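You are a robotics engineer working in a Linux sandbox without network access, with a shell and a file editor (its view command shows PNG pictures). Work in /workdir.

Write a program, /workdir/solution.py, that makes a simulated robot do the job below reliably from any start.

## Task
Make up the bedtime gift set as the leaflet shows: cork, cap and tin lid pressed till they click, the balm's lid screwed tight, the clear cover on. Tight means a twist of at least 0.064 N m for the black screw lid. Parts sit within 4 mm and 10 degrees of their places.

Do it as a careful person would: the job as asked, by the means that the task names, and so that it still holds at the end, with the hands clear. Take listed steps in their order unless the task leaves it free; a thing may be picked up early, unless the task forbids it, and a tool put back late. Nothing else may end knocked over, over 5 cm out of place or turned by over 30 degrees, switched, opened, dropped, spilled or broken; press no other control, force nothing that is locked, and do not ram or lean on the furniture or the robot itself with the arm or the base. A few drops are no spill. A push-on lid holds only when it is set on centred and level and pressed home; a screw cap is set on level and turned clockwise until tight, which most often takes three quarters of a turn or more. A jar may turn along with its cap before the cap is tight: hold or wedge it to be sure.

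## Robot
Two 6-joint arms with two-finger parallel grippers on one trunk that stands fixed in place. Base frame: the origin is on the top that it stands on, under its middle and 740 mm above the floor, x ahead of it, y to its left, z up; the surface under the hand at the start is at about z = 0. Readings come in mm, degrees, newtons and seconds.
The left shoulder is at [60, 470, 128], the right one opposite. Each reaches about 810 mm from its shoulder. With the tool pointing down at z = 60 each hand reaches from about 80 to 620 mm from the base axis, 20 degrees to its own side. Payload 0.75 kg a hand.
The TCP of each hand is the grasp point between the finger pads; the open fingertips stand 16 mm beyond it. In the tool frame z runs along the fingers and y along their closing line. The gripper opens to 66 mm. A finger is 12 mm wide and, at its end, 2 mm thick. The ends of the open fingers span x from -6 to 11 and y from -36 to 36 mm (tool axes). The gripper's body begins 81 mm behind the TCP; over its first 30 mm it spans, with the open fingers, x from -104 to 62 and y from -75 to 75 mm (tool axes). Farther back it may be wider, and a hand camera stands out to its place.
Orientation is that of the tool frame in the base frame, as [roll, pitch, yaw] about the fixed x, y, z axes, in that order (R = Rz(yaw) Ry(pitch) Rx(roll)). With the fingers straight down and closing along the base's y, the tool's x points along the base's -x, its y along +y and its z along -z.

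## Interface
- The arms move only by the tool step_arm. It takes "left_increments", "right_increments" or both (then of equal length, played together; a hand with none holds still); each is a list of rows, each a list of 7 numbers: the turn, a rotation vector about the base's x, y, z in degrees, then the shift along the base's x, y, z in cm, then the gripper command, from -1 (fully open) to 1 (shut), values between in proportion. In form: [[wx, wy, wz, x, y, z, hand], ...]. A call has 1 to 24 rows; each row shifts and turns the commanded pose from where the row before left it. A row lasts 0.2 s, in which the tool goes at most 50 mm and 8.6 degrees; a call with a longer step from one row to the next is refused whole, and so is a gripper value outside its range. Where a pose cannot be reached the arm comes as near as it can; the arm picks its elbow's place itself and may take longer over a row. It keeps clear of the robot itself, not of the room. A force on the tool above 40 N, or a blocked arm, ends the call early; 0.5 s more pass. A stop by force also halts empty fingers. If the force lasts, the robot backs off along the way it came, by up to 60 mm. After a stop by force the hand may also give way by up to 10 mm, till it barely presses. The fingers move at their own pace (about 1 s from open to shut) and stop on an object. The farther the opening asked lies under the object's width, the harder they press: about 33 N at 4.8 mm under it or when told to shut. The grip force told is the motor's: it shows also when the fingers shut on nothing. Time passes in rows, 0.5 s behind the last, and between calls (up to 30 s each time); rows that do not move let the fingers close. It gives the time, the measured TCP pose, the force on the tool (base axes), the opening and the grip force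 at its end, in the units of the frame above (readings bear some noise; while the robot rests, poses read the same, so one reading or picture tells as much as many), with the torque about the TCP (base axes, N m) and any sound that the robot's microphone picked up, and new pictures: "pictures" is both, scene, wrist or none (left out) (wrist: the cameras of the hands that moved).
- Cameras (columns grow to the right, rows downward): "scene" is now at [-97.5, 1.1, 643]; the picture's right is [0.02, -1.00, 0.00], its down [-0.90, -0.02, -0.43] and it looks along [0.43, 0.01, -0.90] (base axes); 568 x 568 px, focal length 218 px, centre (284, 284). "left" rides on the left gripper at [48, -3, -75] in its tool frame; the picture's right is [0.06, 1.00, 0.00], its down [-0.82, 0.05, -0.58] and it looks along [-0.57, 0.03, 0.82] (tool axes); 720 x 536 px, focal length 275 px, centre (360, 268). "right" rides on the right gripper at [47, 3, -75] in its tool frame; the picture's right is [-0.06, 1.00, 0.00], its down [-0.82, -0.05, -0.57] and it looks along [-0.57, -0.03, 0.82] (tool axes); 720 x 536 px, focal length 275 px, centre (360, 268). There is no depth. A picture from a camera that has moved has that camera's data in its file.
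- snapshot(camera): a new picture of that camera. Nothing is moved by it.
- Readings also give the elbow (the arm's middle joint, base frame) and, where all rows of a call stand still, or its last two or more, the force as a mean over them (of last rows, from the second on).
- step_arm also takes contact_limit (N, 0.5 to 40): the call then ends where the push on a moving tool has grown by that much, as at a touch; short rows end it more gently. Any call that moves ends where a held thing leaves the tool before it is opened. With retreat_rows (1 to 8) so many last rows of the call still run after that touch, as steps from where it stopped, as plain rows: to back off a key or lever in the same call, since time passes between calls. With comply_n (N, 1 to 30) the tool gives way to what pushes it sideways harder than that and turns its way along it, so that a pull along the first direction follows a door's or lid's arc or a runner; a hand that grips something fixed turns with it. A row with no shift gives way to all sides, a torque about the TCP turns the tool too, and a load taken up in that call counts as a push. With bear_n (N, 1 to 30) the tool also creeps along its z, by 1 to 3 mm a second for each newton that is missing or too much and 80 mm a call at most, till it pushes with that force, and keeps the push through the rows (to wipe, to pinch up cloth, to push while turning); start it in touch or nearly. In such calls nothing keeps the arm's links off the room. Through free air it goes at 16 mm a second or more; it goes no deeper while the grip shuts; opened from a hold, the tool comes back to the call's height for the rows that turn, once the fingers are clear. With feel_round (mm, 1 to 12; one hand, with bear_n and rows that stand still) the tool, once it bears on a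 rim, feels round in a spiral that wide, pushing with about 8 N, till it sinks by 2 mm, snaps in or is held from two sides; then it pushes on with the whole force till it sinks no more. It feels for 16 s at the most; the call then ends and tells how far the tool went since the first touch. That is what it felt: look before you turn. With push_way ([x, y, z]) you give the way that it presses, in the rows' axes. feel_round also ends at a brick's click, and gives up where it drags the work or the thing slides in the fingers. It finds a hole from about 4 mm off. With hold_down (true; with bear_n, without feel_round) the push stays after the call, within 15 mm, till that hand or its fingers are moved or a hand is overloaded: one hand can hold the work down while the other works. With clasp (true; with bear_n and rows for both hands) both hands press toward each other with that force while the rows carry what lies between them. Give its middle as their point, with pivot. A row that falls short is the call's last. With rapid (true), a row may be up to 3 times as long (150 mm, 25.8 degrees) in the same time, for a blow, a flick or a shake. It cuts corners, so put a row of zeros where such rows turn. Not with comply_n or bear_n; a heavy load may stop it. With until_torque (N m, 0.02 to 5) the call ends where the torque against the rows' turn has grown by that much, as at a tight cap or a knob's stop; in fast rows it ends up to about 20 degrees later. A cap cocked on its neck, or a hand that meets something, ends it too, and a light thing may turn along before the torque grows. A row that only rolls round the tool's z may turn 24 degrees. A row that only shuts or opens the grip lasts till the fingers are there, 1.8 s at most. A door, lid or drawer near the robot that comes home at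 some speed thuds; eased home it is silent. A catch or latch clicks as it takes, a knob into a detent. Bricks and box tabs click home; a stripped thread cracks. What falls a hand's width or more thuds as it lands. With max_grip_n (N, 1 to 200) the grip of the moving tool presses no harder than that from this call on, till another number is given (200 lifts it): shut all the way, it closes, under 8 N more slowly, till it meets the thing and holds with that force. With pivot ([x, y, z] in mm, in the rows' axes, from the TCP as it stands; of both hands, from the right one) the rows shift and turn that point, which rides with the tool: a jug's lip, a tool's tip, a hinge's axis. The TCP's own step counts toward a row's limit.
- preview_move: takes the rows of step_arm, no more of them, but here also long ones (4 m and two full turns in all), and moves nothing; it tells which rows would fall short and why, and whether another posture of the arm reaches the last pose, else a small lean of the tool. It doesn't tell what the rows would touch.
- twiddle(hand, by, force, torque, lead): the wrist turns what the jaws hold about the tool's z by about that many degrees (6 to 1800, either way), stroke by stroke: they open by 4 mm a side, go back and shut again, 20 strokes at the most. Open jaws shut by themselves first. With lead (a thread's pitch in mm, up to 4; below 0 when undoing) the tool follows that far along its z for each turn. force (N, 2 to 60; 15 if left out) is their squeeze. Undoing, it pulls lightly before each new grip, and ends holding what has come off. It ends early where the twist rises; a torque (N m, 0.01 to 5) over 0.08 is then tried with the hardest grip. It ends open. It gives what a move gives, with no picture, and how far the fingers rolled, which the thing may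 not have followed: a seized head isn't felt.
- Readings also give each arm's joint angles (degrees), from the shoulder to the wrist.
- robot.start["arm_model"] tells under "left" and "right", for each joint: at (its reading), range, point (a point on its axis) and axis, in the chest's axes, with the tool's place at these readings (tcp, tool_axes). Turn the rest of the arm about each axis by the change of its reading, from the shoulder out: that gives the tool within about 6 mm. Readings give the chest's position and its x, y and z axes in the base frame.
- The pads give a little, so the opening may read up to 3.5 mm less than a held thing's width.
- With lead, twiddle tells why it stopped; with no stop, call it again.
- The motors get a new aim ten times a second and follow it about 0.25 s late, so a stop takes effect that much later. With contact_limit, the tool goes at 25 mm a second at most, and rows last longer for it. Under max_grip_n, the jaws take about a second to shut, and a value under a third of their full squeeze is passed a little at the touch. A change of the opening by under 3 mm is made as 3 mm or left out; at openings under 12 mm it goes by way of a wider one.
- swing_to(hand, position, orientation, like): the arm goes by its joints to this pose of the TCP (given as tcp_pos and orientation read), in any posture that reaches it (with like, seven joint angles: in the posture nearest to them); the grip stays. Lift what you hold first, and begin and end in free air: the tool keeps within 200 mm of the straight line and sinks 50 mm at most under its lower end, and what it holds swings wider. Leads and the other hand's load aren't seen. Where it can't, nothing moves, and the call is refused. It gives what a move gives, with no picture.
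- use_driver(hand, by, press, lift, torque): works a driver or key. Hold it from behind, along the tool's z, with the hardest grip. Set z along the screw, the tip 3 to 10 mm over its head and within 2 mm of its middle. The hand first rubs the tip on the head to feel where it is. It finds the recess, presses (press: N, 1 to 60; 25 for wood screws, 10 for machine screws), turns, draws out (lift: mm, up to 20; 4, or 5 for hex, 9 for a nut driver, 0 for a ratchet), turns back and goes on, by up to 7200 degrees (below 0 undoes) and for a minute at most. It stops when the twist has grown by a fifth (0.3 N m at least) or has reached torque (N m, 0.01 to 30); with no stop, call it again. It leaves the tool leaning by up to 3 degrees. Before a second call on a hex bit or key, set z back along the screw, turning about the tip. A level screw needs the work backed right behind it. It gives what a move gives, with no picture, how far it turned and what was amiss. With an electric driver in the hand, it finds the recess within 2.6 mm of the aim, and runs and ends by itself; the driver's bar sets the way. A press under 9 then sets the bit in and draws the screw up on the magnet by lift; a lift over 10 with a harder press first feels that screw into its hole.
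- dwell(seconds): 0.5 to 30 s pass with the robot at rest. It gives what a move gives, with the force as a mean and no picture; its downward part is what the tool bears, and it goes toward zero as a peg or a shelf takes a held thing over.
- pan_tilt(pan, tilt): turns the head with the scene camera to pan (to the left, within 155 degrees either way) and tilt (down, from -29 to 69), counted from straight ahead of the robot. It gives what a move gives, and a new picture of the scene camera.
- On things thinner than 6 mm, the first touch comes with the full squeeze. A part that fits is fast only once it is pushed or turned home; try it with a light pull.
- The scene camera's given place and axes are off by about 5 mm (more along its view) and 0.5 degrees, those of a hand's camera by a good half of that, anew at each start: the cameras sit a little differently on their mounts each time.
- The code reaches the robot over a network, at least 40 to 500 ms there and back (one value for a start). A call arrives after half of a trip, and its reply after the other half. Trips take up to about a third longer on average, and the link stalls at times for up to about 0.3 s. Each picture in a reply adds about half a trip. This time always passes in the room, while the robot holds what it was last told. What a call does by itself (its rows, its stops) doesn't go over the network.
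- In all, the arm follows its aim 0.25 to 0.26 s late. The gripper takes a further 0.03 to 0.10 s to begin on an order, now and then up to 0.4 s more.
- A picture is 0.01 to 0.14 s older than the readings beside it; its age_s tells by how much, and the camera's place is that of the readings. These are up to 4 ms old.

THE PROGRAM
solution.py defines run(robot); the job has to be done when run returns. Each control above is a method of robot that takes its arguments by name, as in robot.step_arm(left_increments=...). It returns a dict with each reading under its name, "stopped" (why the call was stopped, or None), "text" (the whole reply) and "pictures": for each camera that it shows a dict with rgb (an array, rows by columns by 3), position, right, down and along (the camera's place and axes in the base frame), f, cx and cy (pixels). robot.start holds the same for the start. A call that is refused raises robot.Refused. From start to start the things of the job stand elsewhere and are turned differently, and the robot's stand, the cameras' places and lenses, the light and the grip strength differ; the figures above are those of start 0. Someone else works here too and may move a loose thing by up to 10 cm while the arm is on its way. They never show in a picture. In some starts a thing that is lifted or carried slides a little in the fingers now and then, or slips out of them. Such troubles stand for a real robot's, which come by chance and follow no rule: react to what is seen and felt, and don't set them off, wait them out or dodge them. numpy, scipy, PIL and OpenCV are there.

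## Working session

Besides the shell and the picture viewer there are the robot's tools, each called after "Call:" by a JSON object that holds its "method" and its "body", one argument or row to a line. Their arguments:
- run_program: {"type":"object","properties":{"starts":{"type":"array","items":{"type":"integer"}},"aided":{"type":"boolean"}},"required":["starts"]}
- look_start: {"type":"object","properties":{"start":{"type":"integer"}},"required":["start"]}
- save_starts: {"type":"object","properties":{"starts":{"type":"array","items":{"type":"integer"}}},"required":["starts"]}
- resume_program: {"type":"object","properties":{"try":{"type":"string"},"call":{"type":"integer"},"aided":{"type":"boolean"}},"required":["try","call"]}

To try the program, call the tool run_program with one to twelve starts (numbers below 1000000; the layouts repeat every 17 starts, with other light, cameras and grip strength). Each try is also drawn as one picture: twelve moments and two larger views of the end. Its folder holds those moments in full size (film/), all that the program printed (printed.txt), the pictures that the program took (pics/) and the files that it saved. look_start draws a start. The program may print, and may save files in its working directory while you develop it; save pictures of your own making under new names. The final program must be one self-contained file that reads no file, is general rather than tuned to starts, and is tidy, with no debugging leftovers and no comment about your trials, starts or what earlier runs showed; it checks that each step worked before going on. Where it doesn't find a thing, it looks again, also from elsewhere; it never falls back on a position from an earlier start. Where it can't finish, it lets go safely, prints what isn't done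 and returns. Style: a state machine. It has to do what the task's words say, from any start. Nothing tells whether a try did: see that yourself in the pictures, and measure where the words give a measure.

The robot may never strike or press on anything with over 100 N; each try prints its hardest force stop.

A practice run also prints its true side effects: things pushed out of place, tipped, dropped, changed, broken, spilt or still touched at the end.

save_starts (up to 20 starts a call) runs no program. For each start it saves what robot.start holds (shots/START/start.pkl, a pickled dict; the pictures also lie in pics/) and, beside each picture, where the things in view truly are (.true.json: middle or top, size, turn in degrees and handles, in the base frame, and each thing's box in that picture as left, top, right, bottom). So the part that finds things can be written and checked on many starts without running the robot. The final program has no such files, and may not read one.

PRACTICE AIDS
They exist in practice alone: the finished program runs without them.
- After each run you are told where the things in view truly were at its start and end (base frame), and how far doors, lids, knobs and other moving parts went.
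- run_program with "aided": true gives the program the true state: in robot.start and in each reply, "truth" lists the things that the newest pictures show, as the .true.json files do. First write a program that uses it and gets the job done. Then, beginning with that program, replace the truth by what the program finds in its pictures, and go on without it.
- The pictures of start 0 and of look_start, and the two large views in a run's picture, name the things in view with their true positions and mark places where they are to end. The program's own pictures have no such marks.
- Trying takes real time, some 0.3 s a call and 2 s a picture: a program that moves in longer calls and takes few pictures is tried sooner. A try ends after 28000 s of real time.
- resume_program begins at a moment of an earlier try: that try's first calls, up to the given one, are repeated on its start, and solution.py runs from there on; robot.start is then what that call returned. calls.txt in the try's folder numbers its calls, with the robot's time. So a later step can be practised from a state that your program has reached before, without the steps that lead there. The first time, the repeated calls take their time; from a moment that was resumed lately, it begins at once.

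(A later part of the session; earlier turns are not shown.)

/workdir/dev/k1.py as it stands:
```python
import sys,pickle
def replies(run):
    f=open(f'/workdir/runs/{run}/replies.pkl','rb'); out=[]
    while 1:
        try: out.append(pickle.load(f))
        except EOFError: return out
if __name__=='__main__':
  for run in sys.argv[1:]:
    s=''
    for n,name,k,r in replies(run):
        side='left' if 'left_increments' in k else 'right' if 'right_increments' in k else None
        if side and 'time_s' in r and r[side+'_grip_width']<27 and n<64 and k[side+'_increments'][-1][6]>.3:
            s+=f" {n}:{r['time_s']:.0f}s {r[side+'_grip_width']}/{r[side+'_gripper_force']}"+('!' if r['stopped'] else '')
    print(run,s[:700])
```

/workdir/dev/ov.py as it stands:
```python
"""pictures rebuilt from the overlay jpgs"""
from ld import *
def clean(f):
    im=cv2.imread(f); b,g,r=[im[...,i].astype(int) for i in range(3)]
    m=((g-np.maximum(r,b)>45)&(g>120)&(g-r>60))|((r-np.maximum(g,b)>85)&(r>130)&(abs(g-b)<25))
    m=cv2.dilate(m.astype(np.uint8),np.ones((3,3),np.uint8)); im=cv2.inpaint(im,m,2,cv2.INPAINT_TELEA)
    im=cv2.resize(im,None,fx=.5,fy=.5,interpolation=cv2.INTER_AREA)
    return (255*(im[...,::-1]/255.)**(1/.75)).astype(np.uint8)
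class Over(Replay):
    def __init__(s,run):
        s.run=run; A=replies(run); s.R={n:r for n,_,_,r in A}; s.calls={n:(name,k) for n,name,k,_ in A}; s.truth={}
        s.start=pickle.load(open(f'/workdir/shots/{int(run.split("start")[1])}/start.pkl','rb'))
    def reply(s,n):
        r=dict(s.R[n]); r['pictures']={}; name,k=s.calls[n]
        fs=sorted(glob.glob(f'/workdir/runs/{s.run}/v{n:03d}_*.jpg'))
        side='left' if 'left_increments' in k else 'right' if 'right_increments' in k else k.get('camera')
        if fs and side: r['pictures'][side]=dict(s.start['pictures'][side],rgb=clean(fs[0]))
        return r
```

Call:
{"method": "run_program", "body": {
  "starts": [120,121,122,123,124,125,126,127,128,129,130,131]
}}

```text
start 120: the program ran to its end; ended at 707 s after 266 calls; force stops 0; side effects: none; picture: runs/026_start120/film.png
truly, at the start (base frame, mm): purple gift box base middle [303.0, 37.0, 17.0], turned -108.0 degrees; pink foam insert middle [238.0, 341.0, 22.0], turned -96.0 degrees; bath salts jar middle [433.0, -424.0, 44.0], turned -83.0 degrees; pillow mist bottle middle [423.0, -339.0, 57.0], turned -83.0 degrees; travel candle tin middle [409.0, -261.0, 36.0], turned -83.0 degrees; purple roll-on oil middle [300.0, -445.0, 47.0], turned -83.0 degrees; green roll-on oil middle [343.0, -258.0, 47.0], turned -83.0 degrees; square balm jar middle [360.0, -387.0, 35.0], turned -75.0 degrees; teal tea caddy middle [351.0, -321.0, 42.0], turned -89.0 degrees; clear gift cover middle [405.0, 324.0, 73.0], turned -96.0 degrees; cork stopper middle [235.0, -447.0, 22.0], turned 97.0 degrees; white spray cap middle [221.0, -333.0, 25.0], turned 97.0 degrees; copper tin lid middle [279.0, -271.0, 18.0], turned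 97.0 degrees; black screw lid middle [286.0, -371.0, 19.0], turned 97.0 degrees; gift goods board middle [324.0, -351.0, 6.0], turned -83.0 degrees; gift set leaflet middle [593.0, -53.0, 133.0], turned -90.0 degrees
truly, at the end (base frame, mm): purple gift box base middle [301.0, 35.0, 17.0], turned -111.0 degrees; pink foam insert middle [301.0, 34.0, 16.0], turned -111.0 degrees; bath salts jar middle [353.0, 86.0, 38.0], turned -112.0 degrees; pillow mist bottle middle [334.0, 24.0, 51.0], turned -111.0 degrees; travel candle tin middle [306.0, -35.0, 30.0], turned -111.0 degrees; purple roll-on oil middle [295.0, 118.0, 41.0], turned -110.0 degrees; green roll-on oil middle [278.0, 79.0, 41.0], turned -111.0 degrees; square balm jar middle [261.0, 30.0, 29.0], turned -114.0 degrees; teal tea caddy middle [242.0, -20.0, 36.0], turned -111.0 degrees; clear gift cover middle [303.0, 35.0, 67.0], turned -111.0 degrees; cork stopper middle [353.0, 86.0, 73.0], turned -41.0 degrees; white spray cap middle [334.0, 24.0, 88.0], turned 129.0 degrees; copper tin lid middle [306.0, -35.0, 52.0], turned 114.0 degrees; black screw lid middle [261.0, 30.0, 49.0], turned 65.0 degrees; gift goods board middle [324.0, -351.0, 6.0], turned -83.0 degrees; gift packaging board middle [325.0, 332.0, 6.0], turned -96.0 degrees
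The gift set is made up.

start 121: the program ran to its end; ended at 704 s after 274 calls; force stops 0; side effects: none; picture: runs/026_start121/film.png
truly, at the start (base frame, mm): purple gift box base middle [291.0, -63.0, 17.0], turned -96.0 degrees; pink foam insert middle [235.0, 236.0, 22.0], turned -90.0 degrees; bath salts jar middle [443.0, -425.0, 44.0], turned -84.0 degrees; pillow mist bottle middle [435.0, -340.0, 57.0], turned -84.0 degrees; travel candle tin middle [422.0, -261.0, 36.0], turned -84.0 degrees; purple roll-on oil middle [309.0, -444.0, 47.0], turned -84.0 degrees; green roll-on oil middle [356.0, -258.0, 47.0], turned -84.0 degrees; square balm jar middle [371.0, -387.0, 35.0], turned -76.0 degrees; teal tea caddy middle [362.0, -321.0, 42.0], turned -90.0 degrees; clear gift cover middle [403.0, 236.0, 73.0], turned -90.0 degrees; cork stopper middle [244.0, -445.0, 22.0], turned 96.0 degrees; white spray cap middle [233.0, -331.0, 25.0], turned 96.0 degrees; copper tin lid middle [292.0, -269.0, 18.0], turned 96.0 degrees; black screw lid middle [297.0, -369.0, 19.0], turned 96.0 degrees; gift goods board middle [335.0, -350.0, 6.0], turned -84.0 degrees; gift packaging board middle [323.0, 236.0, 6.0], turned -90.0 degrees
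truly, at the end (base frame, mm): purple gift box base middle [286.0, -66.0, 17.0], turned -98.0 degrees; pink foam insert middle [286.0, -67.0, 16.0], turned -98.0 degrees; bath salts jar middle [325.0, -5.0, 38.0], turned -97.0 degrees; pillow mist bottle middle [319.0, -69.0, 51.0], turned -98.0 degrees; travel candle tin middle [307.0, -134.0, 30.0], turned -98.0 degrees; purple roll-on oil middle [260.0, 13.0, 41.0], turned -98.0 degrees; green roll-on oil middle [254.0, -28.0, 41.0], turned -98.0 degrees; square balm jar middle [248.0, -81.0, 29.0], turned -100.0 degrees; teal tea caddy middle [240.0, -133.0, 36.0], turned -98.0 degrees; clear gift cover middle [287.0, -68.0, 67.0], turned -98.0 degrees; cork stopper middle [325.0, -5.0, 73.0], turned 142.0 degrees; white spray cap middle [319.0, -69.0, 88.0], turned 115.0 degrees; copper tin lid middle [307.0, -134.0, 52.0], turned 97.0 degrees; black screw lid middle [248.0, -81.0, 49.0], turned -26.0 degrees; gift goods board middle [335.0, -350.0, 6.0], turned -84.0 degrees; gift packaging board middle [323.0, 236.0, 6.0], turned -90.0 degrees
The gift set is made up.

start 122: the program ran to its end; ended at 512 s after 80 calls; force stops 0; side effects: none; picture: runs/026_start122/film.png
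truly, at the start (base frame, mm): purple gift box base middle [294.0, -63.0, 17.0], turned -70.0 degrees; pink foam insert middle [201.0, 244.0, 22.0], turned -87.0 degrees; bath salts jar middle [429.0, -433.0, 44.0], turned -87.0 degrees; pillow mist bottle middle [425.0, -349.0, 57.0], turned -87.0 degrees; travel candle tin middle [416.0, -269.0, 36.0], turned -87.0 degrees; purple roll-on oil middle [294.0, -444.0, 47.0], turned -87.0 degrees; green roll-on oil middle [351.0, -262.0, 47.0], turned -87.0 degrees; square balm jar middle [359.0, -392.0, 35.0], turned -79.0 degrees; teal tea caddy middle [354.0, -325.0, 42.0], turned -93.0 degrees; clear gift cover middle [369.0, 254.0, 73.0], turned -87.0 degrees; cork stopper middle [229.0, -442.0, 22.0], turned 93.0 degrees; white spray cap middle [224.0, -327.0, 25.0], turned 93.0 degrees; copper tin lid middle [286.0, -270.0, 18.0], turned 93.0 degrees; black screw lid middle [286.0, -370.0, 19.0], turned 93.0 degrees; gift goods board middle [325.0, -353.0, 6.0], turned -87.0 degrees; gift packaging board middle [289.0, 249.0, 6.0], turned -87.0 degrees
truly, at the end (base frame, mm): purple gift box base middle [294.0, -63.0, 17.0], turned -70.0 degrees; pink foam insert middle [201.0, 244.0, 22.0], turned -87.0 degrees; bath salts jar middle [429.0, -433.0, 44.0], turned -87.0 degrees; pillow mist bottle middle [425.0, -349.0, 57.0], turned -87.0 degrees; travel candle tin middle [416.0, -269.0, 36.0], turned -87.0 degrees; purple roll-on oil middle [294.0, -444.0, 47.0], turned -87.0 degrees; green roll-on oil middle [351.0, -262.0, 47.0], turned -87.0 degrees; square balm jar middle [359.0, -392.0, 35.0], turned -79.0 degrees; teal tea caddy middle [354.0, -325.0, 42.0], turned -93.0 degrees; clear gift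 cover middle [369.0, 254.0, 73.0], turned -87.0 degrees; cork stopper middle [229.0, -442.0, 22.0], turned 93.0 degrees; white spray cap middle [224.0, -327.0, 25.0], turned 93.0 degrees; copper tin lid middle [286.0, -270.0, 18.0], turned 93.0 degrees; black screw lid middle [286.0, -370.0, 19.0], turned 93.0 degrees; gift goods board middle [325.0, -353.0, 6.0], turned -87.0 degrees; gift packaging board middle [289.0, 249.0, 6.0], turned -87.0 degrees
survey: the cover is not to be seen
survey: the cover is not to be seen
Not done: foam, salts jar, mist bottle, candle tin, tin lid, spray cap, cork, balm jar, tea caddy, screw lid, green roll-on, purple roll-on, cover

start 123: the program ran to its end; ended at 735 s after 265 calls; force stops 0; side effects: none; picture: runs/026_start123/film.png
truly, at the start (base frame, mm): purple gift box base middle [317.0, 28.0, 17.0], turned -95.0 degrees; pink foam insert middle [275.0, 328.0, 22.0], turned -92.0 degrees; bath salts jar middle [431.0, -456.0, 44.0], turned -95.0 degrees; pillow mist bottle middle [438.0, -371.0, 57.0], turned -95.0 degrees; travel candle tin middle [440.0, -291.0, 36.0], turned -95.0 degrees; purple roll-on oil middle [296.0, -449.0, 47.0], turned -95.0 degrees; green roll-on oil middle [376.0, -275.0, 47.0], turned -95.0 degrees; square balm jar middle [367.0, -405.0, 35.0], turned -87.0 degrees; teal tea caddy middle [370.0, -338.0, 42.0], turned -100.0 degrees; clear gift cover middle [443.0, 323.0, 73.0], turned -92.0 degrees; cork stopper middle [231.0, -439.0, 22.0], turned 85.0 degrees; white spray cap middle [241.0, -324.0, 25.0], turned 85.0 degrees; copper tin lid middle [310.0, -275.0, 18.0], turned 85.0 degrees; black screw lid middle [297.0, -374.0, 19.0], turned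 85.0 degrees; gift set leaflet middle [600.0, -30.0, 133.0], turned -90.0 degrees; gift goods board middle [338.0, -363.0, 6.0], turned -95.0 degrees
truly, at the end (base frame, mm): purple gift box base middle [315.0, 29.0, 17.0], turned -96.0 degrees; pink foam insert middle [315.0, 29.0, 16.0], turned -96.0 degrees; bath salts jar middle [353.0, 91.0, 38.0], turned -95.0 degrees; pillow mist bottle middle [349.0, 28.0, 51.0], turned -96.0 degrees; travel candle tin middle [338.0, -37.0, 30.0], turned -97.0 degrees; purple roll-on oil middle [286.0, 109.0, 41.0], turned -96.0 degrees; green roll-on oil middle [281.0, 67.0, 41.0], turned -88.0 degrees; square balm jar middle [278.0, 14.0, 29.0], turned -98.0 degrees; teal tea caddy middle [272.0, -40.0, 36.0], turned -96.0 degrees; clear gift cover middle [316.0, 27.0, 67.0], turned -96.0 degrees; cork stopper middle [353.0, 91.0, 73.0], turned -137.0 degrees; white spray cap middle [349.0, 28.0, 88.0], turned 105.0 degrees; copper tin lid middle [338.0, -37.0, 52.0], turned 68.0 degrees; black screw lid middle [278.0, 14.0, 49.0], turned -68.0 degrees; gift goods board middle [338.0, -363.0, 6.0], turned -95.0 degrees; gift packaging board middle [363.0, 326.0, 6.0], turned -92.0 degrees
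The gift set is made up.

start 124: the program ran to its end; ended at 746 s after 282 calls; force stops 0; side effects: none; picture: runs/026_start124/film.png
truly, at the start (base frame, mm): purple gift box base middle [284.0, -62.0, 17.0], turned -71.0 degrees; pink foam insert middle [220.0, 294.0, 22.0], turned -103.0 degrees; bath salts jar middle [439.0, -451.0, 44.0], turned -90.0 degrees; pillow mist bottle middle [440.0, -366.0, 57.0], turned -90.0 degrees; travel candle tin middle [435.0, -286.0, 36.0], turned -90.0 degrees; purple roll-on oil middle [304.0, -456.0, 47.0], turned -90.0 degrees; green roll-on oil middle [370.0, -276.0, 47.0], turned -90.0 degrees; square balm jar middle [372.0, -406.0, 35.0], turned -82.0 degrees; teal tea caddy middle [370.0, -339.0, 42.0], turned -96.0 degrees; clear gift cover middle [384.0, 256.0, 73.0], turned -103.0 degrees; cork stopper middle [239.0, -451.0, 22.0], turned 90.0 degrees; white spray cap middle [240.0, -336.0, 25.0], turned 90.0 degrees; copper tin lid middle [305.0, -281.0, 18.0], turned 90.0 degrees; black screw lid middle [300.0, -381.0, 19.0], turned 90.0 degrees; gift goods board middle [340.0, -366.0, 6.0], turned -90.0 degrees; gift set leaflet middle [600.0, -30.0, 133.0], turned -90.0 degrees
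truly, at the end (base frame, mm): purple gift box base middle [282.0, -63.0, 17.0], turned -72.0 degrees; pink foam insert middle [282.0, -63.0, 16.0], turned -73.0 degrees; bath salts jar middle [291.0, 9.0, 38.0], turned -71.0 degrees; pillow mist bottle middle [313.0, -51.0, 51.0], turned -72.0 degrees; travel candle tin middle [329.0, -114.0, 30.0], turned -72.0 degrees; purple roll-on oil middle [225.0, -2.0, 41.0], turned -72.0 degrees; green roll-on oil middle [237.0, -42.0, 41.0], turned -72.0 degrees; square balm jar middle [254.0, -92.0, 29.0], turned -76.0 degrees; teal tea caddy middle [269.0, -143.0, 36.0], turned -72.0 degrees; clear gift cover middle [284.0, -63.0, 67.0], turned -72.0 degrees; cork stopper middle [291.0, 9.0, 73.0], turned 139.0 degrees; white spray cap middle [313.0, -51.0, 88.0], turned 125.0 degrees; copper tin lid middle [329.0, -114.0, 52.0], turned 80.0 degrees; black screw lid middle [254.0, -92.0, 49.0], turned -30.0 degrees; gift goods board middle [340.0, -366.0, 6.0], turned -90.0 degrees; gift packaging board middle [306.0, 274.0, 6.0], turned -103.0 degrees
The gift set is made up.

start 125: the program ran to its end; ended at 852 s after 283 calls; force stops 0; side effects: none; picture: runs/026_start125/film.png
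truly, at the start (base frame, mm): purple gift box base middle [305.0, -43.0, 17.0], turned -96.0 degrees; pink foam insert middle [223.0, 301.0, 22.0], turned -99.0 degrees; bath salts jar middle [445.0, -454.0, 44.0], turned -86.0 degrees; pillow mist bottle middle [440.0, -370.0, 57.0], turned -86.0 degrees; travel candle tin middle [429.0, -290.0, 36.0], turned -86.0 degrees; purple roll-on oil middle [311.0, -468.0, 47.0], turned -86.0 degrees; green roll-on oil middle [364.0, -284.0, 47.0], turned -86.0 degrees; square balm jar middle [374.0, -414.0, 35.0], turned -78.0 degrees; teal tea caddy middle [368.0, -347.0, 42.0], turned -92.0 degrees; clear gift cover middle [389.0, 275.0, 73.0], turned -99.0 degrees; cork stopper middle [246.0, -468.0, 22.0], turned 94.0 degrees; white spray cap middle [238.0, -353.0, 25.0], turned 94.0 degrees; copper tin lid middle [299.0, -294.0, 18.0], turned 94.0 degrees; black screw lid middle [301.0, -394.0, 19.0], turned 94.0 degrees; gift set leaflet middle [600.0, -30.0, 133.0], turned -90.0 degrees; gift packaging board middle [310.0, 287.0, 6.0], turned -99.0 degrees
truly, at the end (base frame, mm): purple gift box base middle [303.0, -47.0, 17.0], turned -98.0 degrees; pink foam insert middle [303.0, -47.0, 16.0], turned -97.0 degrees; bath salts jar middle [342.0, 15.0, 38.0], turned -99.0 degrees; pillow mist bottle middle [337.0, -49.0, 51.0], turned -98.0 degrees; travel candle tin middle [325.0, -113.0, 30.0], turned -98.0 degrees; purple roll-on oil middle [275.0, 34.0, 41.0], turned -100.0 degrees; green roll-on oil middle [270.0, -9.0, 41.0], turned -98.0 degrees; square balm jar middle [266.0, -61.0, 29.0], turned -98.0 degrees; teal tea caddy middle [259.0, -114.0, 36.0], turned -98.0 degrees; clear gift cover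 middle [304.0, -48.0, 67.0], turned -97.0 degrees; cork stopper middle [342.0, 15.0, 73.0], turned 143.0 degrees; white spray cap middle [337.0, -49.0, 88.0], turned 113.0 degrees; copper tin lid middle [325.0, -113.0, 52.0], turned 128.0 degrees; black screw lid middle [266.0, -61.0, 49.0], turned 35.0 degrees; gift goods board middle [340.0, -376.0, 6.0], turned -86.0 degrees; gift packaging board middle [310.0, 287.0, 6.0], turned -99.0 degrees
grasp: the salts jar is not between the fingers
The gift set is made up.

start 126: the program ran to its end; ended at 829 s after 284 calls; force stops 0; side effects: none; picture: runs/026_start126/film.png
truly, at the start (base frame, mm): purple gift box base middle [261.0, -52.0, 17.0], turned -74.0 degrees; pink foam insert middle [208.0, 261.0, 22.0], turned -85.0 degrees; bath salts jar middle [418.0, -461.0, 44.0], turned -91.0 degrees; pillow mist bottle middle [419.0, -376.0, 57.0], turned -91.0 degrees; travel candle tin middle [415.0, -295.0, 36.0], turned -91.0 degrees; purple roll-on oil middle [283.0, -464.0, 47.0], turned -91.0 degrees; green roll-on oil middle [351.0, -285.0, 47.0], turned -91.0 degrees; square balm jar middle [351.0, -415.0, 35.0], turned -83.0 degrees; teal tea caddy middle [350.0, -348.0, 42.0], turned -96.0 degrees; clear gift cover middle [375.0, 275.0, 73.0], turned -85.0 degrees; cork stopper middle [218.0, -458.0, 22.0], turned 89.0 degrees; white spray cap middle [220.0, -343.0, 25.0], turned 89.0 degrees; copper tin lid middle [286.0, -289.0, 18.0], turned 89.0 degrees; black screw lid middle [279.0, -389.0, 19.0], turned 89.0 degrees; gift goods board middle [319.0, -374.0, 6.0], turned -91.0 degrees; gift packaging board middle [295.0, 268.0, 6.0], turned -85.0 degrees
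truly, at the end (base frame, mm): purple gift box base middle [260.0, -54.0, 17.0], turned -77.0 degrees; pink foam insert middle [260.0, -55.0, 16.0], turned -77.0 degrees; bath salts jar middle [276.0, 18.0, 38.0], turned -75.0 degrees; pillow mist bottle middle [292.0, -44.0, 51.0], turned -76.0 degrees; travel candle tin middle [303.0, -109.0, 30.0], turned -76.0 degrees; purple roll-on oil middle [207.0, 11.0, 41.0], turned -77.0 degrees; green roll-on oil middle [216.0, -30.0, 41.0], turned -77.0 degrees; square balm jar middle [230.0, -81.0, 29.0], turned -79.0 degrees; teal tea caddy middle [242.0, -133.0, 36.0], turned -77.0 degrees; clear gift cover middle [259.0, -56.0, 67.0], turned -77.0 degrees; cork stopper middle [276.0, 18.0, 73.0], turned 108.0 degrees; white spray cap middle [292.0, -44.0, 88.0], turned 134.0 degrees; copper tin lid middle [303.0, -109.0, 52.0], turned 90.0 degrees; black screw lid middle [230.0, -81.0, 49.0], turned -33.0 degrees; gift goods board middle [319.0, -374.0, 6.0], turned -91.0 degrees; gift packaging board middle [295.0, 268.0, 6.0], turned -85.0 degrees
grasp: the fingers do not get round the spray cap
The gift set is made up.

start 127: the program ran to its end; ended at 704 s after 294 calls; force stops 0; side effects: none; picture: runs/026_start127/film.png
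truly, at the start (base frame, mm): purple gift box base middle [248.0, -59.0, 17.0], turned -72.0 degrees; pink foam insert middle [219.0, 283.0, 22.0], turned -100.0 degrees; bath salts jar middle [448.0, -472.0, 44.0], turned -90.0 degrees; pillow mist bottle middle [449.0, -387.0, 57.0], turned -90.0 degrees; travel candle tin middle [444.0, -307.0, 36.0], turned -90.0 degrees; purple roll-on oil middle [313.0, -476.0, 47.0], turned -90.0 degrees; green roll-on oil middle [379.0, -297.0, 47.0], turned -90.0 degrees; square balm jar middle [381.0, -427.0, 35.0], turned -82.0 degrees; teal tea caddy middle [379.0, -360.0, 42.0], turned -96.0 degrees; clear gift cover middle [385.0, 253.0, 73.0], turned -100.0 degrees; cork stopper middle [248.0, -471.0, 22.0], turned 90.0 degrees; white spray cap middle [249.0, -356.0, 25.0], turned 90.0 degrees; copper tin lid middle [314.0, -301.0, 18.0], turned 90.0 degrees; black screw lid middle [309.0, -401.0, 19.0], turned 90.0 degrees; gift goods board middle [349.0, -386.0, 6.0], turned -90.0 degrees; gift set leaflet middle [600.0, -30.0, 133.0], turned -90.0 degrees
truly, at the end (base frame, mm): purple gift box base middle [245.0, -62.0, 17.0], turned -73.0 degrees; pink foam insert middle [246.0, -61.0, 16.0], turned -73.0 degrees; bath salts jar middle [256.0, 11.0, 38.0], turned -74.0 degrees; pillow mist bottle middle [278.0, -50.0, 51.0], turned -72.0 degrees; travel candle tin middle [293.0, -113.0, 30.0], turned -73.0 degrees; purple roll-on oil middle [188.0, 2.0, 41.0], turned -70.0 degrees; green roll-on oil middle [201.0, -41.0, 41.0], turned -72.0 degrees; square balm jar middle [218.0, -89.0, 29.0], turned -76.0 degrees; teal tea caddy middle [233.0, -141.0, 36.0], turned -72.0 degrees; clear gift cover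 middle [244.0, -64.0, 67.0], turned -73.0 degrees; cork stopper middle [256.0, 11.0, 73.0], turned 161.0 degrees; white spray cap middle [278.0, -50.0, 88.0], turned 123.0 degrees; copper tin lid middle [293.0, -113.0, 52.0], turned 108.0 degrees; black screw lid middle [218.0, -89.0, 49.0], turned -30.0 degrees; gift goods board middle [349.0, -386.0, 6.0], turned -90.0 degrees; gift packaging board middle [306.0, 267.0, 6.0], turned -100.0 degrees
The gift set is made up.

start 128: the program ran to its end; ended at 751 s after 284 calls; force stops 0; side effects: none; picture: runs/026_start128/film.png
truly, at the start (base frame, mm): purple gift box base middle [256.0, -53.0, 17.0], turned -95.0 degrees; pink foam insert middle [207.0, 228.0, 22.0], turned -92.0 degrees; bath salts jar middle [429.0, -426.0, 44.0], turned -87.0 degrees; pillow mist bottle middle [425.0, -341.0, 57.0], turned -87.0 degrees; travel candle tin middle [416.0, -262.0, 36.0], turned -87.0 degrees; purple roll-on oil middle [295.0, -437.0, 47.0], turned -87.0 degrees; green roll-on oil middle [351.0, -255.0, 47.0], turned -87.0 degrees; square balm jar middle [359.0, -384.0, 35.0], turned -79.0 degrees; teal tea caddy middle [354.0, -318.0, 42.0], turned -93.0 degrees; clear gift cover middle [375.0, 222.0, 73.0], turned -92.0 degrees; cork stopper middle [229.0, -436.0, 22.0], turned 93.0 degrees; white spray cap middle [224.0, -321.0, 25.0], turned 93.0 degrees; copper tin lid middle [286.0, -263.0, 18.0], turned 93.0 degrees; black screw lid middle [286.0, -363.0, 19.0], turned 93.0 degrees; gift goods board middle [325.0, -346.0, 6.0], turned -87.0 degrees; gift packaging board middle [295.0, 225.0, 6.0], turned -92.0 degrees
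truly, at the end (base frame, mm): purple gift box base middle [253.0, -54.0, 17.0], turned -96.0 degrees; pink foam insert middle [253.0, -54.0, 16.0], turned -96.0 degrees; bath salts jar middle [290.0, 9.0, 38.0], turned -96.0 degrees; pillow mist bottle middle [286.0, -55.0, 51.0], turned -95.0 degrees; travel candle tin middle [277.0, -119.0, 30.0], turned -95.0 degrees; purple roll-on oil middle [225.0, 25.0, 41.0], turned -96.0 degrees; green roll-on oil middle [220.0, -17.0, 41.0], turned -96.0 degrees; square balm jar middle [216.0, -69.0, 29.0], turned -99.0 degrees; teal tea caddy middle [211.0, -123.0, 36.0], turned -96.0 degrees; clear gift cover middle [254.0, -55.0, 67.0], turned -96.0 degrees; cork stopper middle [290.0, 9.0, 73.0], turned 150.0 degrees; white spray cap middle [286.0, -55.0, 88.0], turned 103.0 degrees; copper tin lid middle [277.0, -119.0, 52.0], turned 115.0 degrees; black screw lid middle [216.0, -69.0, 49.0], turned -25.0 degrees; gift goods board middle [325.0, -346.0, 6.0], turned -87.0 degrees; gift packaging board middle [295.0, 225.0, 6.0], turned -92.0 degrees
The gift set is made up.

start 129: the program ran to its end; ended at 731 s after 272 calls; force stops 0; side effects: none; picture: runs/026_start129/film.png
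truly, at the start (base frame, mm): purple gift box base middle [246.0, 2.0, 17.0], turned -106.0 degrees; pink foam insert middle [240.0, 362.0, 22.0], turned -97.0 degrees; bath salts jar middle [428.0, -441.0, 44.0], turned -94.0 degrees; pillow mist bottle middle [434.0, -356.0, 57.0], turned -94.0 degrees; travel candle tin middle [434.0, -276.0, 36.0], turned -94.0 degrees; purple roll-on oil middle [293.0, -437.0, 47.0], turned -94.0 degrees; green roll-on oil middle [370.0, -262.0, 47.0], turned -94.0 degrees; square balm jar middle [363.0, -392.0, 35.0], turned -86.0 degrees; teal tea caddy middle [366.0, -325.0, 42.0], turned -99.0 degrees; clear gift cover middle [407.0, 343.0, 73.0], turned -97.0 degrees; cork stopper middle [229.0, -428.0, 22.0], turned 86.0 degrees; white spray cap middle [236.0, -313.0, 25.0], turned 86.0 degrees; copper tin lid middle [305.0, -263.0, 18.0], turned 86.0 degrees; black screw lid middle [293.0, -362.0, 19.0], turned 86.0 degrees; gift goods board middle [334.0, -350.0, 6.0], turned -94.0 degrees; gift set leaflet middle [600.0, -30.0, 133.0], turned -90.0 degrees
truly, at the end (base frame, mm): purple gift box base middle [241.0, 1.0, 17.0], turned -109.0 degrees; pink foam insert middle [241.0, 2.0, 16.0], turned -110.0 degrees; bath salts jar middle [292.0, 53.0, 38.0], turned -108.0 degrees; pillow mist bottle middle [273.0, -8.0, 51.0], turned -107.0 degrees; travel candle tin middle [248.0, -68.0, 30.0], turned -108.0 degrees; purple roll-on oil middle [232.0, 86.0, 41.0], turned -110.0 degrees; green roll-on oil middle [217.0, 44.0, 41.0], turned -108.0 degrees; square balm jar middle [201.0, -5.0, 29.0], turned -112.0 degrees; teal tea caddy middle [183.0, -56.0, 36.0], turned -110.0 degrees; clear gift cover middle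 [242.0, 1.0, 67.0], turned -109.0 degrees; cork stopper middle [292.0, 53.0, 73.0], turned 144.0 degrees; white spray cap middle [273.0, -8.0, 88.0], turned 117.0 degrees; copper tin lid middle [248.0, -68.0, 52.0], turned 117.0 degrees; black screw lid middle [201.0, -5.0, 49.0], turned -66.0 degrees; gift goods board middle [334.0, -350.0, 6.0], turned -94.0 degrees; gift packaging board middle [327.0, 352.0, 6.0], turned -97.0 degrees
grasp: the candle tin is not between the fingers
The gift set is made up.

start 130: the program ran to its end; ended at 713 s after 295 calls; force stops 0; side effects: none; picture: runs/026_start130/film.png
truly, at the start (base frame, mm): purple gift box base middle [280.0, -47.0, 17.0], turned -87.0 degrees; pink foam insert middle [220.0, 267.0, 22.0], turned -94.0 degrees; bath salts jar middle [427.0, -430.0, 44.0], turned -91.0 degrees; pillow mist bottle middle [428.0, -345.0, 57.0], turned -91.0 degrees; travel candle tin middle [424.0, -265.0, 36.0], turned -91.0 degrees; purple roll-on oil middle [292.0, -434.0, 47.0], turned -91.0 degrees; green roll-on oil middle [359.0, -255.0, 47.0], turned -91.0 degrees; square balm jar middle [359.0, -385.0, 35.0], turned -83.0 degrees; teal tea caddy middle [358.0, -318.0, 42.0], turned -96.0 degrees; clear gift cover middle [388.0, 256.0, 73.0], turned -94.0 degrees; cork stopper middle [227.0, -428.0, 22.0], turned 89.0 degrees; white spray cap middle [228.0, -313.0, 25.0], turned 89.0 degrees; copper tin lid middle [294.0, -259.0, 18.0], turned 89.0 degrees; black screw lid middle [288.0, -359.0, 19.0], turned 89.0 degrees; gift goods board middle [328.0, -344.0, 6.0], turned -91.0 degrees; gift packaging board middle [308.0, 261.0, 6.0], turned -94.0 degrees
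truly, at the end (base frame, mm): purple gift box base middle [278.0, -48.0, 17.0], turned -88.0 degrees; pink foam insert middle [278.0, -49.0, 16.0], turned -88.0 degrees; bath salts jar middle [306.0, 18.0, 38.0], turned -88.0 degrees; pillow mist bottle middle [312.0, -46.0, 51.0], turned -87.0 degrees; travel candle tin middle [310.0, -112.0, 30.0], turned -88.0 degrees; purple roll-on oil middle [240.0, 27.0, 41.0], turned -91.0 degrees; green roll-on oil middle [239.0, -16.0, 41.0], turned -88.0 degrees; square balm jar middle [243.0, -68.0, 29.0], turned -88.0 degrees; teal tea caddy middle [245.0, -124.0, 36.0], turned -88.0 degrees; clear gift cover middle [280.0, -50.0, 67.0], turned -88.0 degrees; cork stopper middle [306.0, 18.0, 73.0], turned 112.0 degrees; white spray cap middle [312.0, -46.0, 88.0], turned 107.0 degrees; copper tin lid middle [310.0, -112.0, 52.0], turned 107.0 degrees; black screw lid middle [243.0, -68.0, 49.0], turned -74.0 degrees; gift goods board middle [328.0, -344.0, 6.0], turned -91.0 degrees; gift packaging board middle [308.0, 261.0, 6.0], turned -94.0 degrees
The gift set is made up.

start 131: the program ran to its end; ended at 826 s after 315 calls; force stops 1, the hardest at 62 N; side effects: none; picture: runs/026_start131/film.png
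truly, at the start (base frame, mm): purple gift box base middle [309.0, -12.0, 17.0], turned -95.0 degrees; pink foam insert middle [250.0, 333.0, 22.0], turned -87.0 degrees; bath salts jar middle [420.0, -448.0, 44.0], turned -94.0 degrees; pillow mist bottle middle [427.0, -363.0, 57.0], turned -94.0 degrees; travel candle tin middle [428.0, -283.0, 36.0], turned -94.0 degrees; purple roll-on oil middle [285.0, -442.0, 47.0], turned -94.0 degrees; green roll-on oil middle [364.0, -268.0, 47.0], turned -94.0 degrees; square balm jar middle [356.0, -397.0, 35.0], turned -86.0 degrees; teal tea caddy middle [359.0, -330.0, 42.0], turned -100.0 degrees; clear gift cover middle [417.0, 341.0, 73.0], turned -87.0 degrees; cork stopper middle [221.0, -432.0, 22.0], turned 86.0 degrees; white spray cap middle [230.0, -317.0, 25.0], turned 86.0 degrees; copper tin lid middle [299.0, -268.0, 18.0], turned 86.0 degrees; black screw lid middle [286.0, -367.0, 19.0], turned 86.0 degrees; gift set leaflet middle [600.0, -30.0, 133.0], turned -90.0 degrees; gift goods board middle [327.0, -355.0, 6.0], turned -94.0 degrees
truly, at the end (base frame, mm): purple gift box base middle [309.0, -14.0, 17.0], turned -93.0 degrees; pink foam insert middle [309.0, -14.0, 16.0], turned -94.0 degrees; bath salts jar middle [344.0, 50.0, 38.0], turned -92.0 degrees; pillow mist bottle middle [344.0, -14.0, 51.0], turned -93.0 degrees; travel candle tin middle [336.0, -79.0, 30.0], turned -94.0 degrees; purple roll-on oil middle [278.0, 65.0, 41.0], turned -95.0 degrees; green roll-on oil middle [275.0, 22.0, 41.0], turned -93.0 degrees; square balm jar middle [273.0, -31.0, 29.0], turned -95.0 degrees; teal tea caddy middle [269.0, -85.0, 36.0], turned -93.0 degrees; clear gift cover middle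 [311.0, -15.0, 67.0], turned -93.0 degrees; cork stopper middle [344.0, 50.0, 73.0], turned -56.0 degrees; white spray cap middle [344.0, -14.0, 88.0], turned 103.0 degrees; copper tin lid middle [336.0, -79.0, 52.0], turned 161.0 degrees; black screw lid middle [273.0, -31.0, 49.0], turned -73.0 degrees; gift goods board middle [327.0, -355.0, 6.0], turned -94.0 degrees; gift packaging board middle [337.0, 337.0, 6.0], turned -87.0 degrees
The salts jar has slid in the fingers; it is taken anew.
grasp: the right arm stopped: stopped in row 5 (right hand): the force on the tool passed its limit at 62 N (the readings are from after the stop); the commanded pose is now the measured one
The gift set is made up.
```

```bash
cd /workdir; ls runs/026_start122 runs/026_start122/pics | head -80; cat dev/p9.py; cat dev/ld.py; cat dev/trace.py
```

```text
runs/026_start122:
calls.txt
film
film.png
pics
printed.txt
solution.py

runs/026_start122/pics:
000_left.json
000_left.png
000_right.json
000_right.png
000_scene.json
000_scene.png
006_scene.json
006_scene.png
007_right.json
007_right.png
008_right.json
008_right.png
010_right.json
010_right.png
014_left.json
014_left.png
015_left.json
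015_left.png
017_left.json
017_left.png
021_right.json
021_right.png
022_right.json
022_right.png
026_left.json
026_left.png
027_left.json
027_left.png
031_right.json
031_right.png
032_right.json
032_right.png
036_left.json
036_left.png
037_left.json
037_left.png
039_left.json
039_left.png
041_left.json
041_left.png
042_left.json
042_left.png
045_right.json
045_right.png
047_right.json
047_right.png
050_left.json
050_left.png
051_left.json
051_left.png
054_right.json
054_right.png
055_right.json
055_right.png
058_left.json
058_left.png
059_left.json
059_left.png
061_left.json
061_left.png
062_left.json
062_left.png
063_left.json
063_left.png
065_left.json
065_left.png
067_right.json
067_right.png
069_right.json
069_right.png
070_right.json
from ov import *
import time
np.set_printoptions(precision=2,suppress=True,linewidth=200,sign=' ')
run=sys.argv[1]; G=code(sys.argv[2] if len(sys.argv)>2 else f'/workdir/runs/{run}/solution.py'); globals().update({k:v for k,v in G.items() if not k.startswith('__') and k not in('run','load')})
for k in ('note','trace_search'): G[k]=lambda *a:None
rb=Over(run); job=Job(rb); w=job.world
T={t['name']:t for n in sorted(rb.R,reverse=True) for t in rb.R[n].get('truth') or []}
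def tp(n):
    t=T[TRUE[n]]; return upright(*t['centre'][:2],t['foot_top_z'][0],wrap(t['yaw']+90,180))
def tf(world,view,part,m,extra,good,least):
    if m.seen>.12 and (good or least<.5) and part.shape and part.shape.radius>50: print(f"    {part.name[:5]} {'ok' if good else 'BAD'} s{m.support:.2f} v{m.seen:.2f} u{m.surprise:.0f}{'w' if np.any(extra) else ''}",end='')
G['trace_fit']=tf
def show(n):
    print(f'\n{n}',' '.join(f"{k[:4]}{deg6(gap(p.pose(),tp(k)))[:3].round(1)}" for k,p in w.parts.items() if p.trust and k in('box','foam','cover','packaging board','goods board')),'L',np.degrees(w.arms['left'].joints.value[:6]).round(1))
for arm in w.arms.values(): w.fit(arm.view(),arm.fingers,least=.7)
job.glance(rb.start,'box',*BOARDS); show('glance')
if not os.environ.get('NOSTART'):
  for arm in w.arms.values(): w.scan(arm.view(),seek=False); show(arm.side)
for n in range(1,int(os.environ.get('N',16))):
    name,k=rb.calls[n]; side='left' if 'left_increments' in k else 'right' if 'right_increments' in k else k.get('hand')
    if not side: continue
    r=rb.reply(n); arm=w.arms[side]; arm.read(r)
    if not r['pictures']: continue
    v=arm.view(); w.fit(v,arm.fingers,least=.7); w.scan(v); show(f'{n} {side}')
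"""load a run's own code, checkpoints and pictures"""
import sys,pickle,json,glob,os,io,numpy as np,cv2
from k1 import replies
def code(path):
    G={'__name__':'sol'}; exec(compile(open(path).read(),path,'exec'),G); return G
class Replay:
    class Refused(Exception): pass
    def __init__(s,run):
        s.run=run; A=replies(run); s.R={n:r for n,_,_,r in A}; s.calls={n:(name,k) for n,name,k,_ in A}; s.truth={}
        files=sorted({int(os.path.basename(f).split('_')[0]) for f in glob.glob(f'/workdir/runs/{run}/pics/*.png')})[1:]
        withpic=[n for n,name,k,_ in A if name in ('snapshot','pan_tilt') or k.get('pictures','none')!='none']
        if len(files)!=len(withpic): print('picture count differs',len(files),len(withpic))
        s.file=dict(zip(withpic,files)); s.file[0]=0
    def reply(s,n):
        r=dict(s.R[n]); r['pictures']={}
        for f in glob.glob(f'/workdir/runs/{s.run}/pics/{s.file[n]:03d}_*.png') if n in s.file else []:
            p=json.load(open(f[:-3]+'json')); p['rgb']=cv2.imread(f)[...,::-1].copy(); r['pictures'][f[:-4].split('_')[-1]]=p
        return r
def load(run,n,G=None):
    G=G or code(f'/workdir/runs/{run}/solution.py'); rb=Replay(run)
    job=G['restore'](open(f'/workdir/runs/{run}/state{n:03d}.pkl','rb').read(),rb)
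    for k in ('note','trace_fit','trace_search'): G[k]=lambda *a:None
    return G,job,rb


# ---------------------------------------------------------------- DEV
import pickle, time
np.set_printoptions(precision=2, suppress=True, linewidth=200, sign=' ')
DEV = dict(calls=0, t=0, shots={}, n=0)
TRUE = {'box':'purple gift box base','foam':'pink foam insert','salts jar':'bath salts jar','mist bottle':'pillow mist bottle','candle tin':'travel candle tin','purple roll-on':'purple roll-on oil','green roll-on':'green roll-on oil','balm jar':'square balm jar','tea caddy':'teal tea caddy','cork':'cork stopper','spray cap':'white spray cap','tin lid':'copper tin lid','screw lid':'black screw lid','cover':'clear gift cover','goods board':'gift goods board','packaging board':'gift packaging board','leaflet':'gift set leaflet'}


def note(*a):
    f = lambda x: f'{x:.2f}' if isinstance(x, (float, np.floating)) else str(x)
    with open('log.txt', 'a') as o:
        o.write(f"{DEV['calls']:3d} {DEV['t']:5.0f} " + ' '.join(map(f, a)) + '\n')


def tilt_of(T):
    return np.degrees(np.arccos(np.clip(T[2, 2], -1, 1)))


def deg6(d):
    return np.r_[d[:3], np.degrees(d[3:])]


def trace_state(job, state):
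    if state in ('approach', 'carry', 'press', 'screw') and not job.troubles:
        checkpoint(job, state)
    note('STATE', state, job.part and job.part.name)
    if state == 'choose' and not job.part:
        for n, p in job.world.parts.items():
            T = job.robot.pose(n)
            note('  map', n, f'{p.trust:.2f}', None if p.value is None else deg6(gap(p.pose(), T))[[0, 1, 2, 5]] if T is not None else p.pose()[:3, 3])


def trace_fit(world, view, part, m, extra, good, least):
    if m.seen < .12 or (least > .5 and not good):
        return
    pose = world.belief.guess(part, view.camera)[0]
    note(f"   fit {part.name} {'ok' if good else 'BAD'} s{m.support:.2f} v{m.seen:.2f} u{m.surprise:.0f}", 'wide' if np.any(extra) else '', deg6(motion(m.pose, pose)))
    trace_draw(world, view, part, m.pose, good)


def trace_search(world, view, part, m):
    note(f"   search {part.name} w{weight(m):.2f} s{m.support:.2f} v{m.seen:.2f}", '' if m.pose is None else (view.camera.pose() @ m.pose)[:3, 3]) if weight(m) > .3 else 0
    if weight(m) > .35: trace_draw(world, view, part, m.pose, weight(m) >= .5)


def trace_draw(world, view, part, pose, good):
    if not hasattr(view, 'canvas'):
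        view.canvas = cv2.resize((255 * (view.rgb / 255.) ** .75).astype(np.uint8)[..., ::-1], None, fx=2, fy=2, interpolation=cv2.INTER_CUBIC)
        DEV['n'] += 1
        view.file = f"v{DEV['calls']:03d}_{DEV['n'] % 10}.jpg"
    pts = view.lines(part.looks, pose, world.blockers(view, *world.laden(part)[0]))[0]
    for u in view.project(apply(pose, pts)) * 2 + .5:
        cv2.circle(view.canvas, tuple(np.int32(u * 16)), 16, (0, 255, 0) if good else (0, 0, 255), -1, cv2.LINE_AA, 4)
    cv2.imwrite(view.file, view.canvas, [cv2.IMWRITE_JPEG_QUALITY, 85])


class Spy:
    def __init__(s, robot):
        s.r = robot; s.start = robot.start; s.Refused = robot.Refused; s.truth = {}; s.see(robot.start)

    def see(s, r):
        for t in r.get('truth') or []:
            s.truth[t['name']] = t
        DEV['t'] = r.get('time_s', DEV['t'])

    def __getattr__(s, name):
        f = getattr(s.r, name)
        def g(*a, **k):
            r = f(*a, **k); DEV['calls'] += 1; s.see(r)
            with open('replies.pkl', 'ab') as o:
                pickle.dump((DEV['calls'], name, k, {q: v for q, v in r.items() if q != 'pictures'}), o)
            odd = {q: v for q, v in r.items() if v and not q.startswith(('left_', 'right_', 'chest', 'head', 'left joints', 'right joints')) and q not in ('pictures', 'text', 'truth', 'time_s', 'taken', 'stops so far')}
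            if odd:
                note('!!', name, odd)
            return r
        return g

    def told(s, name):
        t = s.truth.get(TRUE[name])
        return t and (t['centre'], t['yaw'], t['tilt'], t['foot_top_z'])

    def pose(s, name):
        t = s.truth.get(TRUE[name])
        return t and upright(*t['centre'][:2], t['foot_top_z'][0], wrap(t['yaw'] + 90, 180)) @ shift(-20.5 * (name == 'leaflet'), 0, 0)


def checkpoint(job, tag=''):
    arms = list(job.world.arms.values()); keep = [job.world.robot] + [a.reply for a in arms]
    job.world.robot = job.robot = None
    for a in arms:
        a.robot = None; a.reply = {k: v for k, v in a.reply.items() if k != 'pictures'}
    class P(pickle.Pickler):
        def reducer_override(self, o):
            return NotImplemented
        def persistent_id(self, o):
            if isinstance(o, type) and globals().get(o.__name__) is o: return 'class', o.__name__
            for n, sh in SHAPES.items():
                if o is sh: return 'shape', n
    import copyreg, io
    b = io.BytesIO(); P(b, 4).dump((job, DEV['calls']))
    open(f"state{DEV['calls']:03d}.pkl", 'wb').write(b.getvalue())
    job.world.robot = job.robot = keep[0]
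    for a, r in zip(arms, keep[1:]):
        a.robot = keep[0]; a.reply = r
    note('CHECKPOINT', tag)


def restore(data, robot):
    import io
    class U(pickle.Unpickler):
        def persistent_load(self, p):
            return globals()[p[1]] if p[0] == 'class' else SHAPES[p[1]] if p[0] == 'shape' else fingers(66)
    job, DEV['calls'] = U(io.BytesIO(data)).load()
    job.world.robot = job.robot = robot
    for a in job.world.arms.values():
        a.robot = robot
    return job
```

View /workdir/runs/026_start122/film.png

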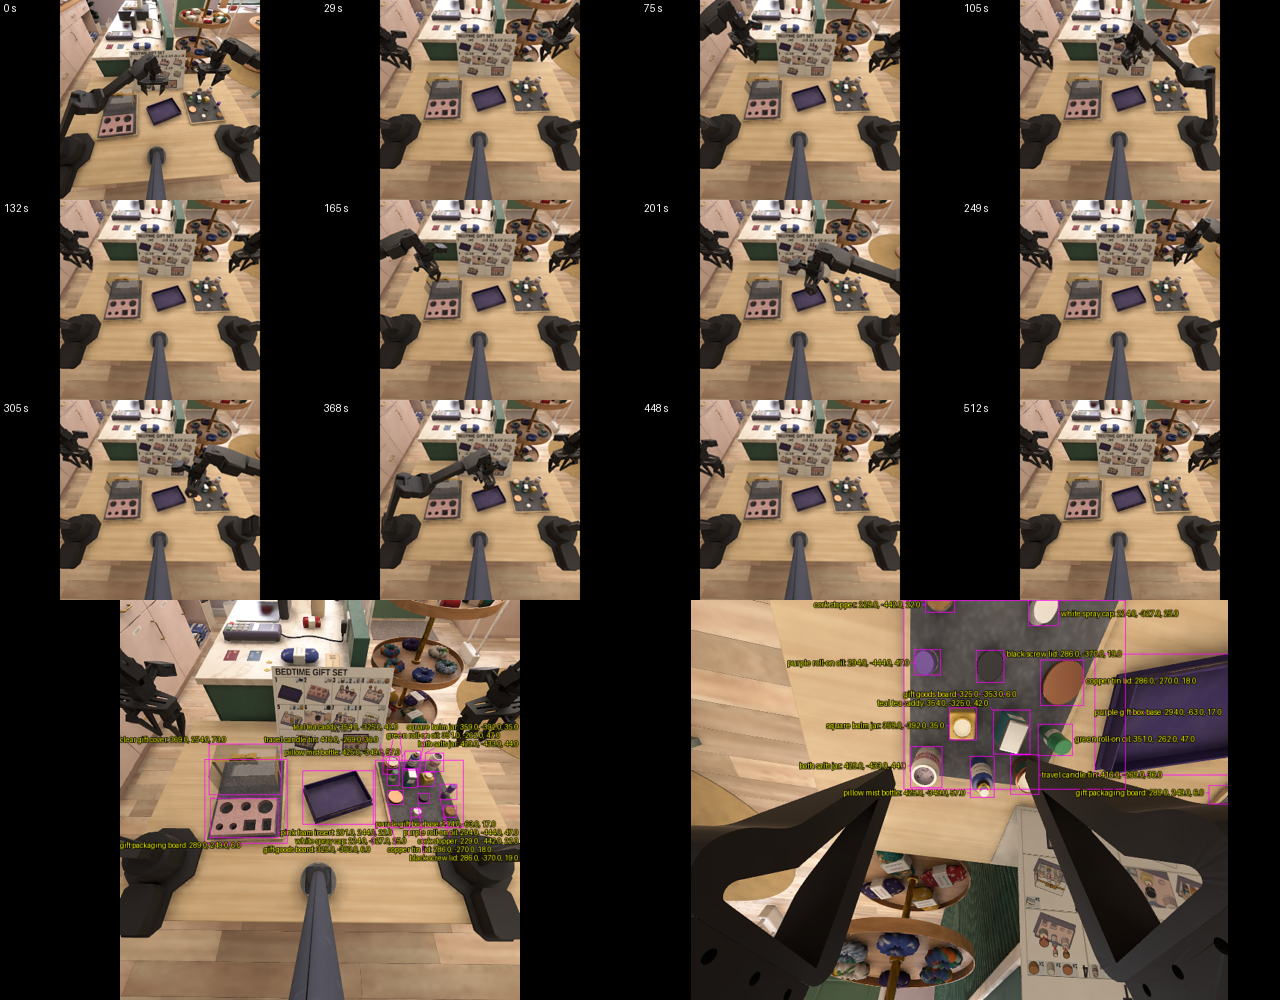

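```bash
cd /workdir; head -30 runs/026_start122/calls.txt | cut -c1-200; cat runs/026_start122/pics/014_left.json; ls dev; cat dev/mont.py; python3 dev/mont.py tmp/a.png 3 0 1 1 runs/026_start122/pics/{000_left,014_left,015_left,017_left,026_left,027_left}.png
```

```text
1 8.9 s step_arm
2 9.8 s swing_to
3 11.9 s step_arm
4 12.8 s swing_to
5 14.0 s pan_tilt
6 17.1 s step_arm
7 28.9 s step_arm
8 42.3 s step_arm
9 55.0 s step_arm
10 57.6 s step_arm
11 74.8 s step_arm
12 84.8 s step_arm
13 94.7 s step_arm
14 98.0 s step_arm
15 105.0 s step_arm
16 114.3 s step_arm
17 116.8 s step_arm
18 124.4 s step_arm
19 132.3 s step_arm
20 134.2 s step_arm
21 144.5 s step_arm
22 153.7 s step_arm
23 156.8 s step_arm
24 165.2 s step_arm
25 174.4 s step_arm
26 180.9 s step_arm
27 190.0 s step_arm
28 197.9 s step_arm
29 201.4 s step_arm
30 208.8 s step_arm
{"position": [205.5, 277.6, 368.4], "right": [0.6914, 0.7208, 0.0489], "down": [0.5622, -0.5793, 0.5902], "along": [0.4537, -0.3805, -0.8058], "f": 274.6, "cx": 360.0, "cy": 268.0, "age_s": 0.12}a1.py
a2.py
a3.py
a4.py
an1.py
an10.py
an11.py
an12.py
an13.py
an2.py
an3.py
an4.py
an5.py
an6.py
an7.py
an8.py
an9.py
ba.py
ba_box.py
ba_cover.py
ba_cover2.py
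ba_fing.py
ba_fing2.py
ba_foam.py
ba_goods.py
c1.py
c2.py
cal.py
d1.py
d2.py
d3.py
dr.py
ed.py
exp1.py
exp2.py
exp3.py
exp4.py
exp_drop.py
exp_drop2.py
exp_drop3.py
f1.py
f2.py
f3.py
f4.py
f5.py
fake.py
final.py
g1.py
j1.py
j10.py
j2.py
j3.py
j4.py
j5.py
j6.py
j7.py
j8.py
j9.py
k1.py
k2.py
k3.py
kin.py
l2.py
ld.py
lg.sh
lib0.py
lib1.py
lib2.py
m1.py
main.py
measure.py
mont.py
mv.py
off.py
ov.py
p10.py
p11.py
p7.py
p8.py
p9.py
plot.py
r1.py
rect.py
s1.py
s2.py
s3.py
st1.py
st2.py
st3.py
t1.py
t2.py
t3.py
t4.py
t5.py
tab.py
trace.py
import sys,numpy as np
from PIL import Image,ImageDraw
# usage: mont.py out cols crop(l,t,r,b|-) scale gamma files...
out,cols,crop,sc,gam=sys.argv[1:6]; cols=int(cols); sc=float(sc); gam=float(gam)
ims=[]
for f in sys.argv[6:]:
    im=Image.open(f).convert('RGB')
    if crop!='-': im=im.crop(tuple(map(int,crop.split(','))))
    im=im.resize((int(im.width*sc),int(im.height*sc)),Image.LANCZOS)
    if gam!=1: im=Image.fromarray((255*(np.array(im)/255.)**gam).astype(np.uint8))
    ImageDraw.Draw(im).text((3,3),f.split('/')[-1],fill=(0,255,255))
    ims.append(im)
w=max(i.width for i in ims);h=max(i.height for i in ims)
W=Image.new('RGB',(w*cols,h*((len(ims)+cols-1)//cols)))
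for i,im in enumerate(ims): W.paste(im,((i%cols)*w,(i//cols)*h))
W.save(out)Traceback (most recent call last):
  File "/workdir/dev/mont.py", line 8, in <module>
    if crop!='-': im=im.crop(tuple(map(int,crop.split(','))))
                     ~~~~~~~^^^^^^^^^^^^^^^^^^^^^^^^^^^^^^^^^
    if box[2] < box[0]:
       ~~~^^^
IndexError: tuple index out of range
```

Call:
{"method": "save_starts", "body": {
  "starts": [122,131]
}}

```text
shots/122: start.pkl, pics/000_scene.true.json, pics/000_right.true.json, pics/000_left.true.json
shots/131: start.pkl, pics/000_scene.true.json, pics/000_right.true.json, pics/000_left.true.json
```

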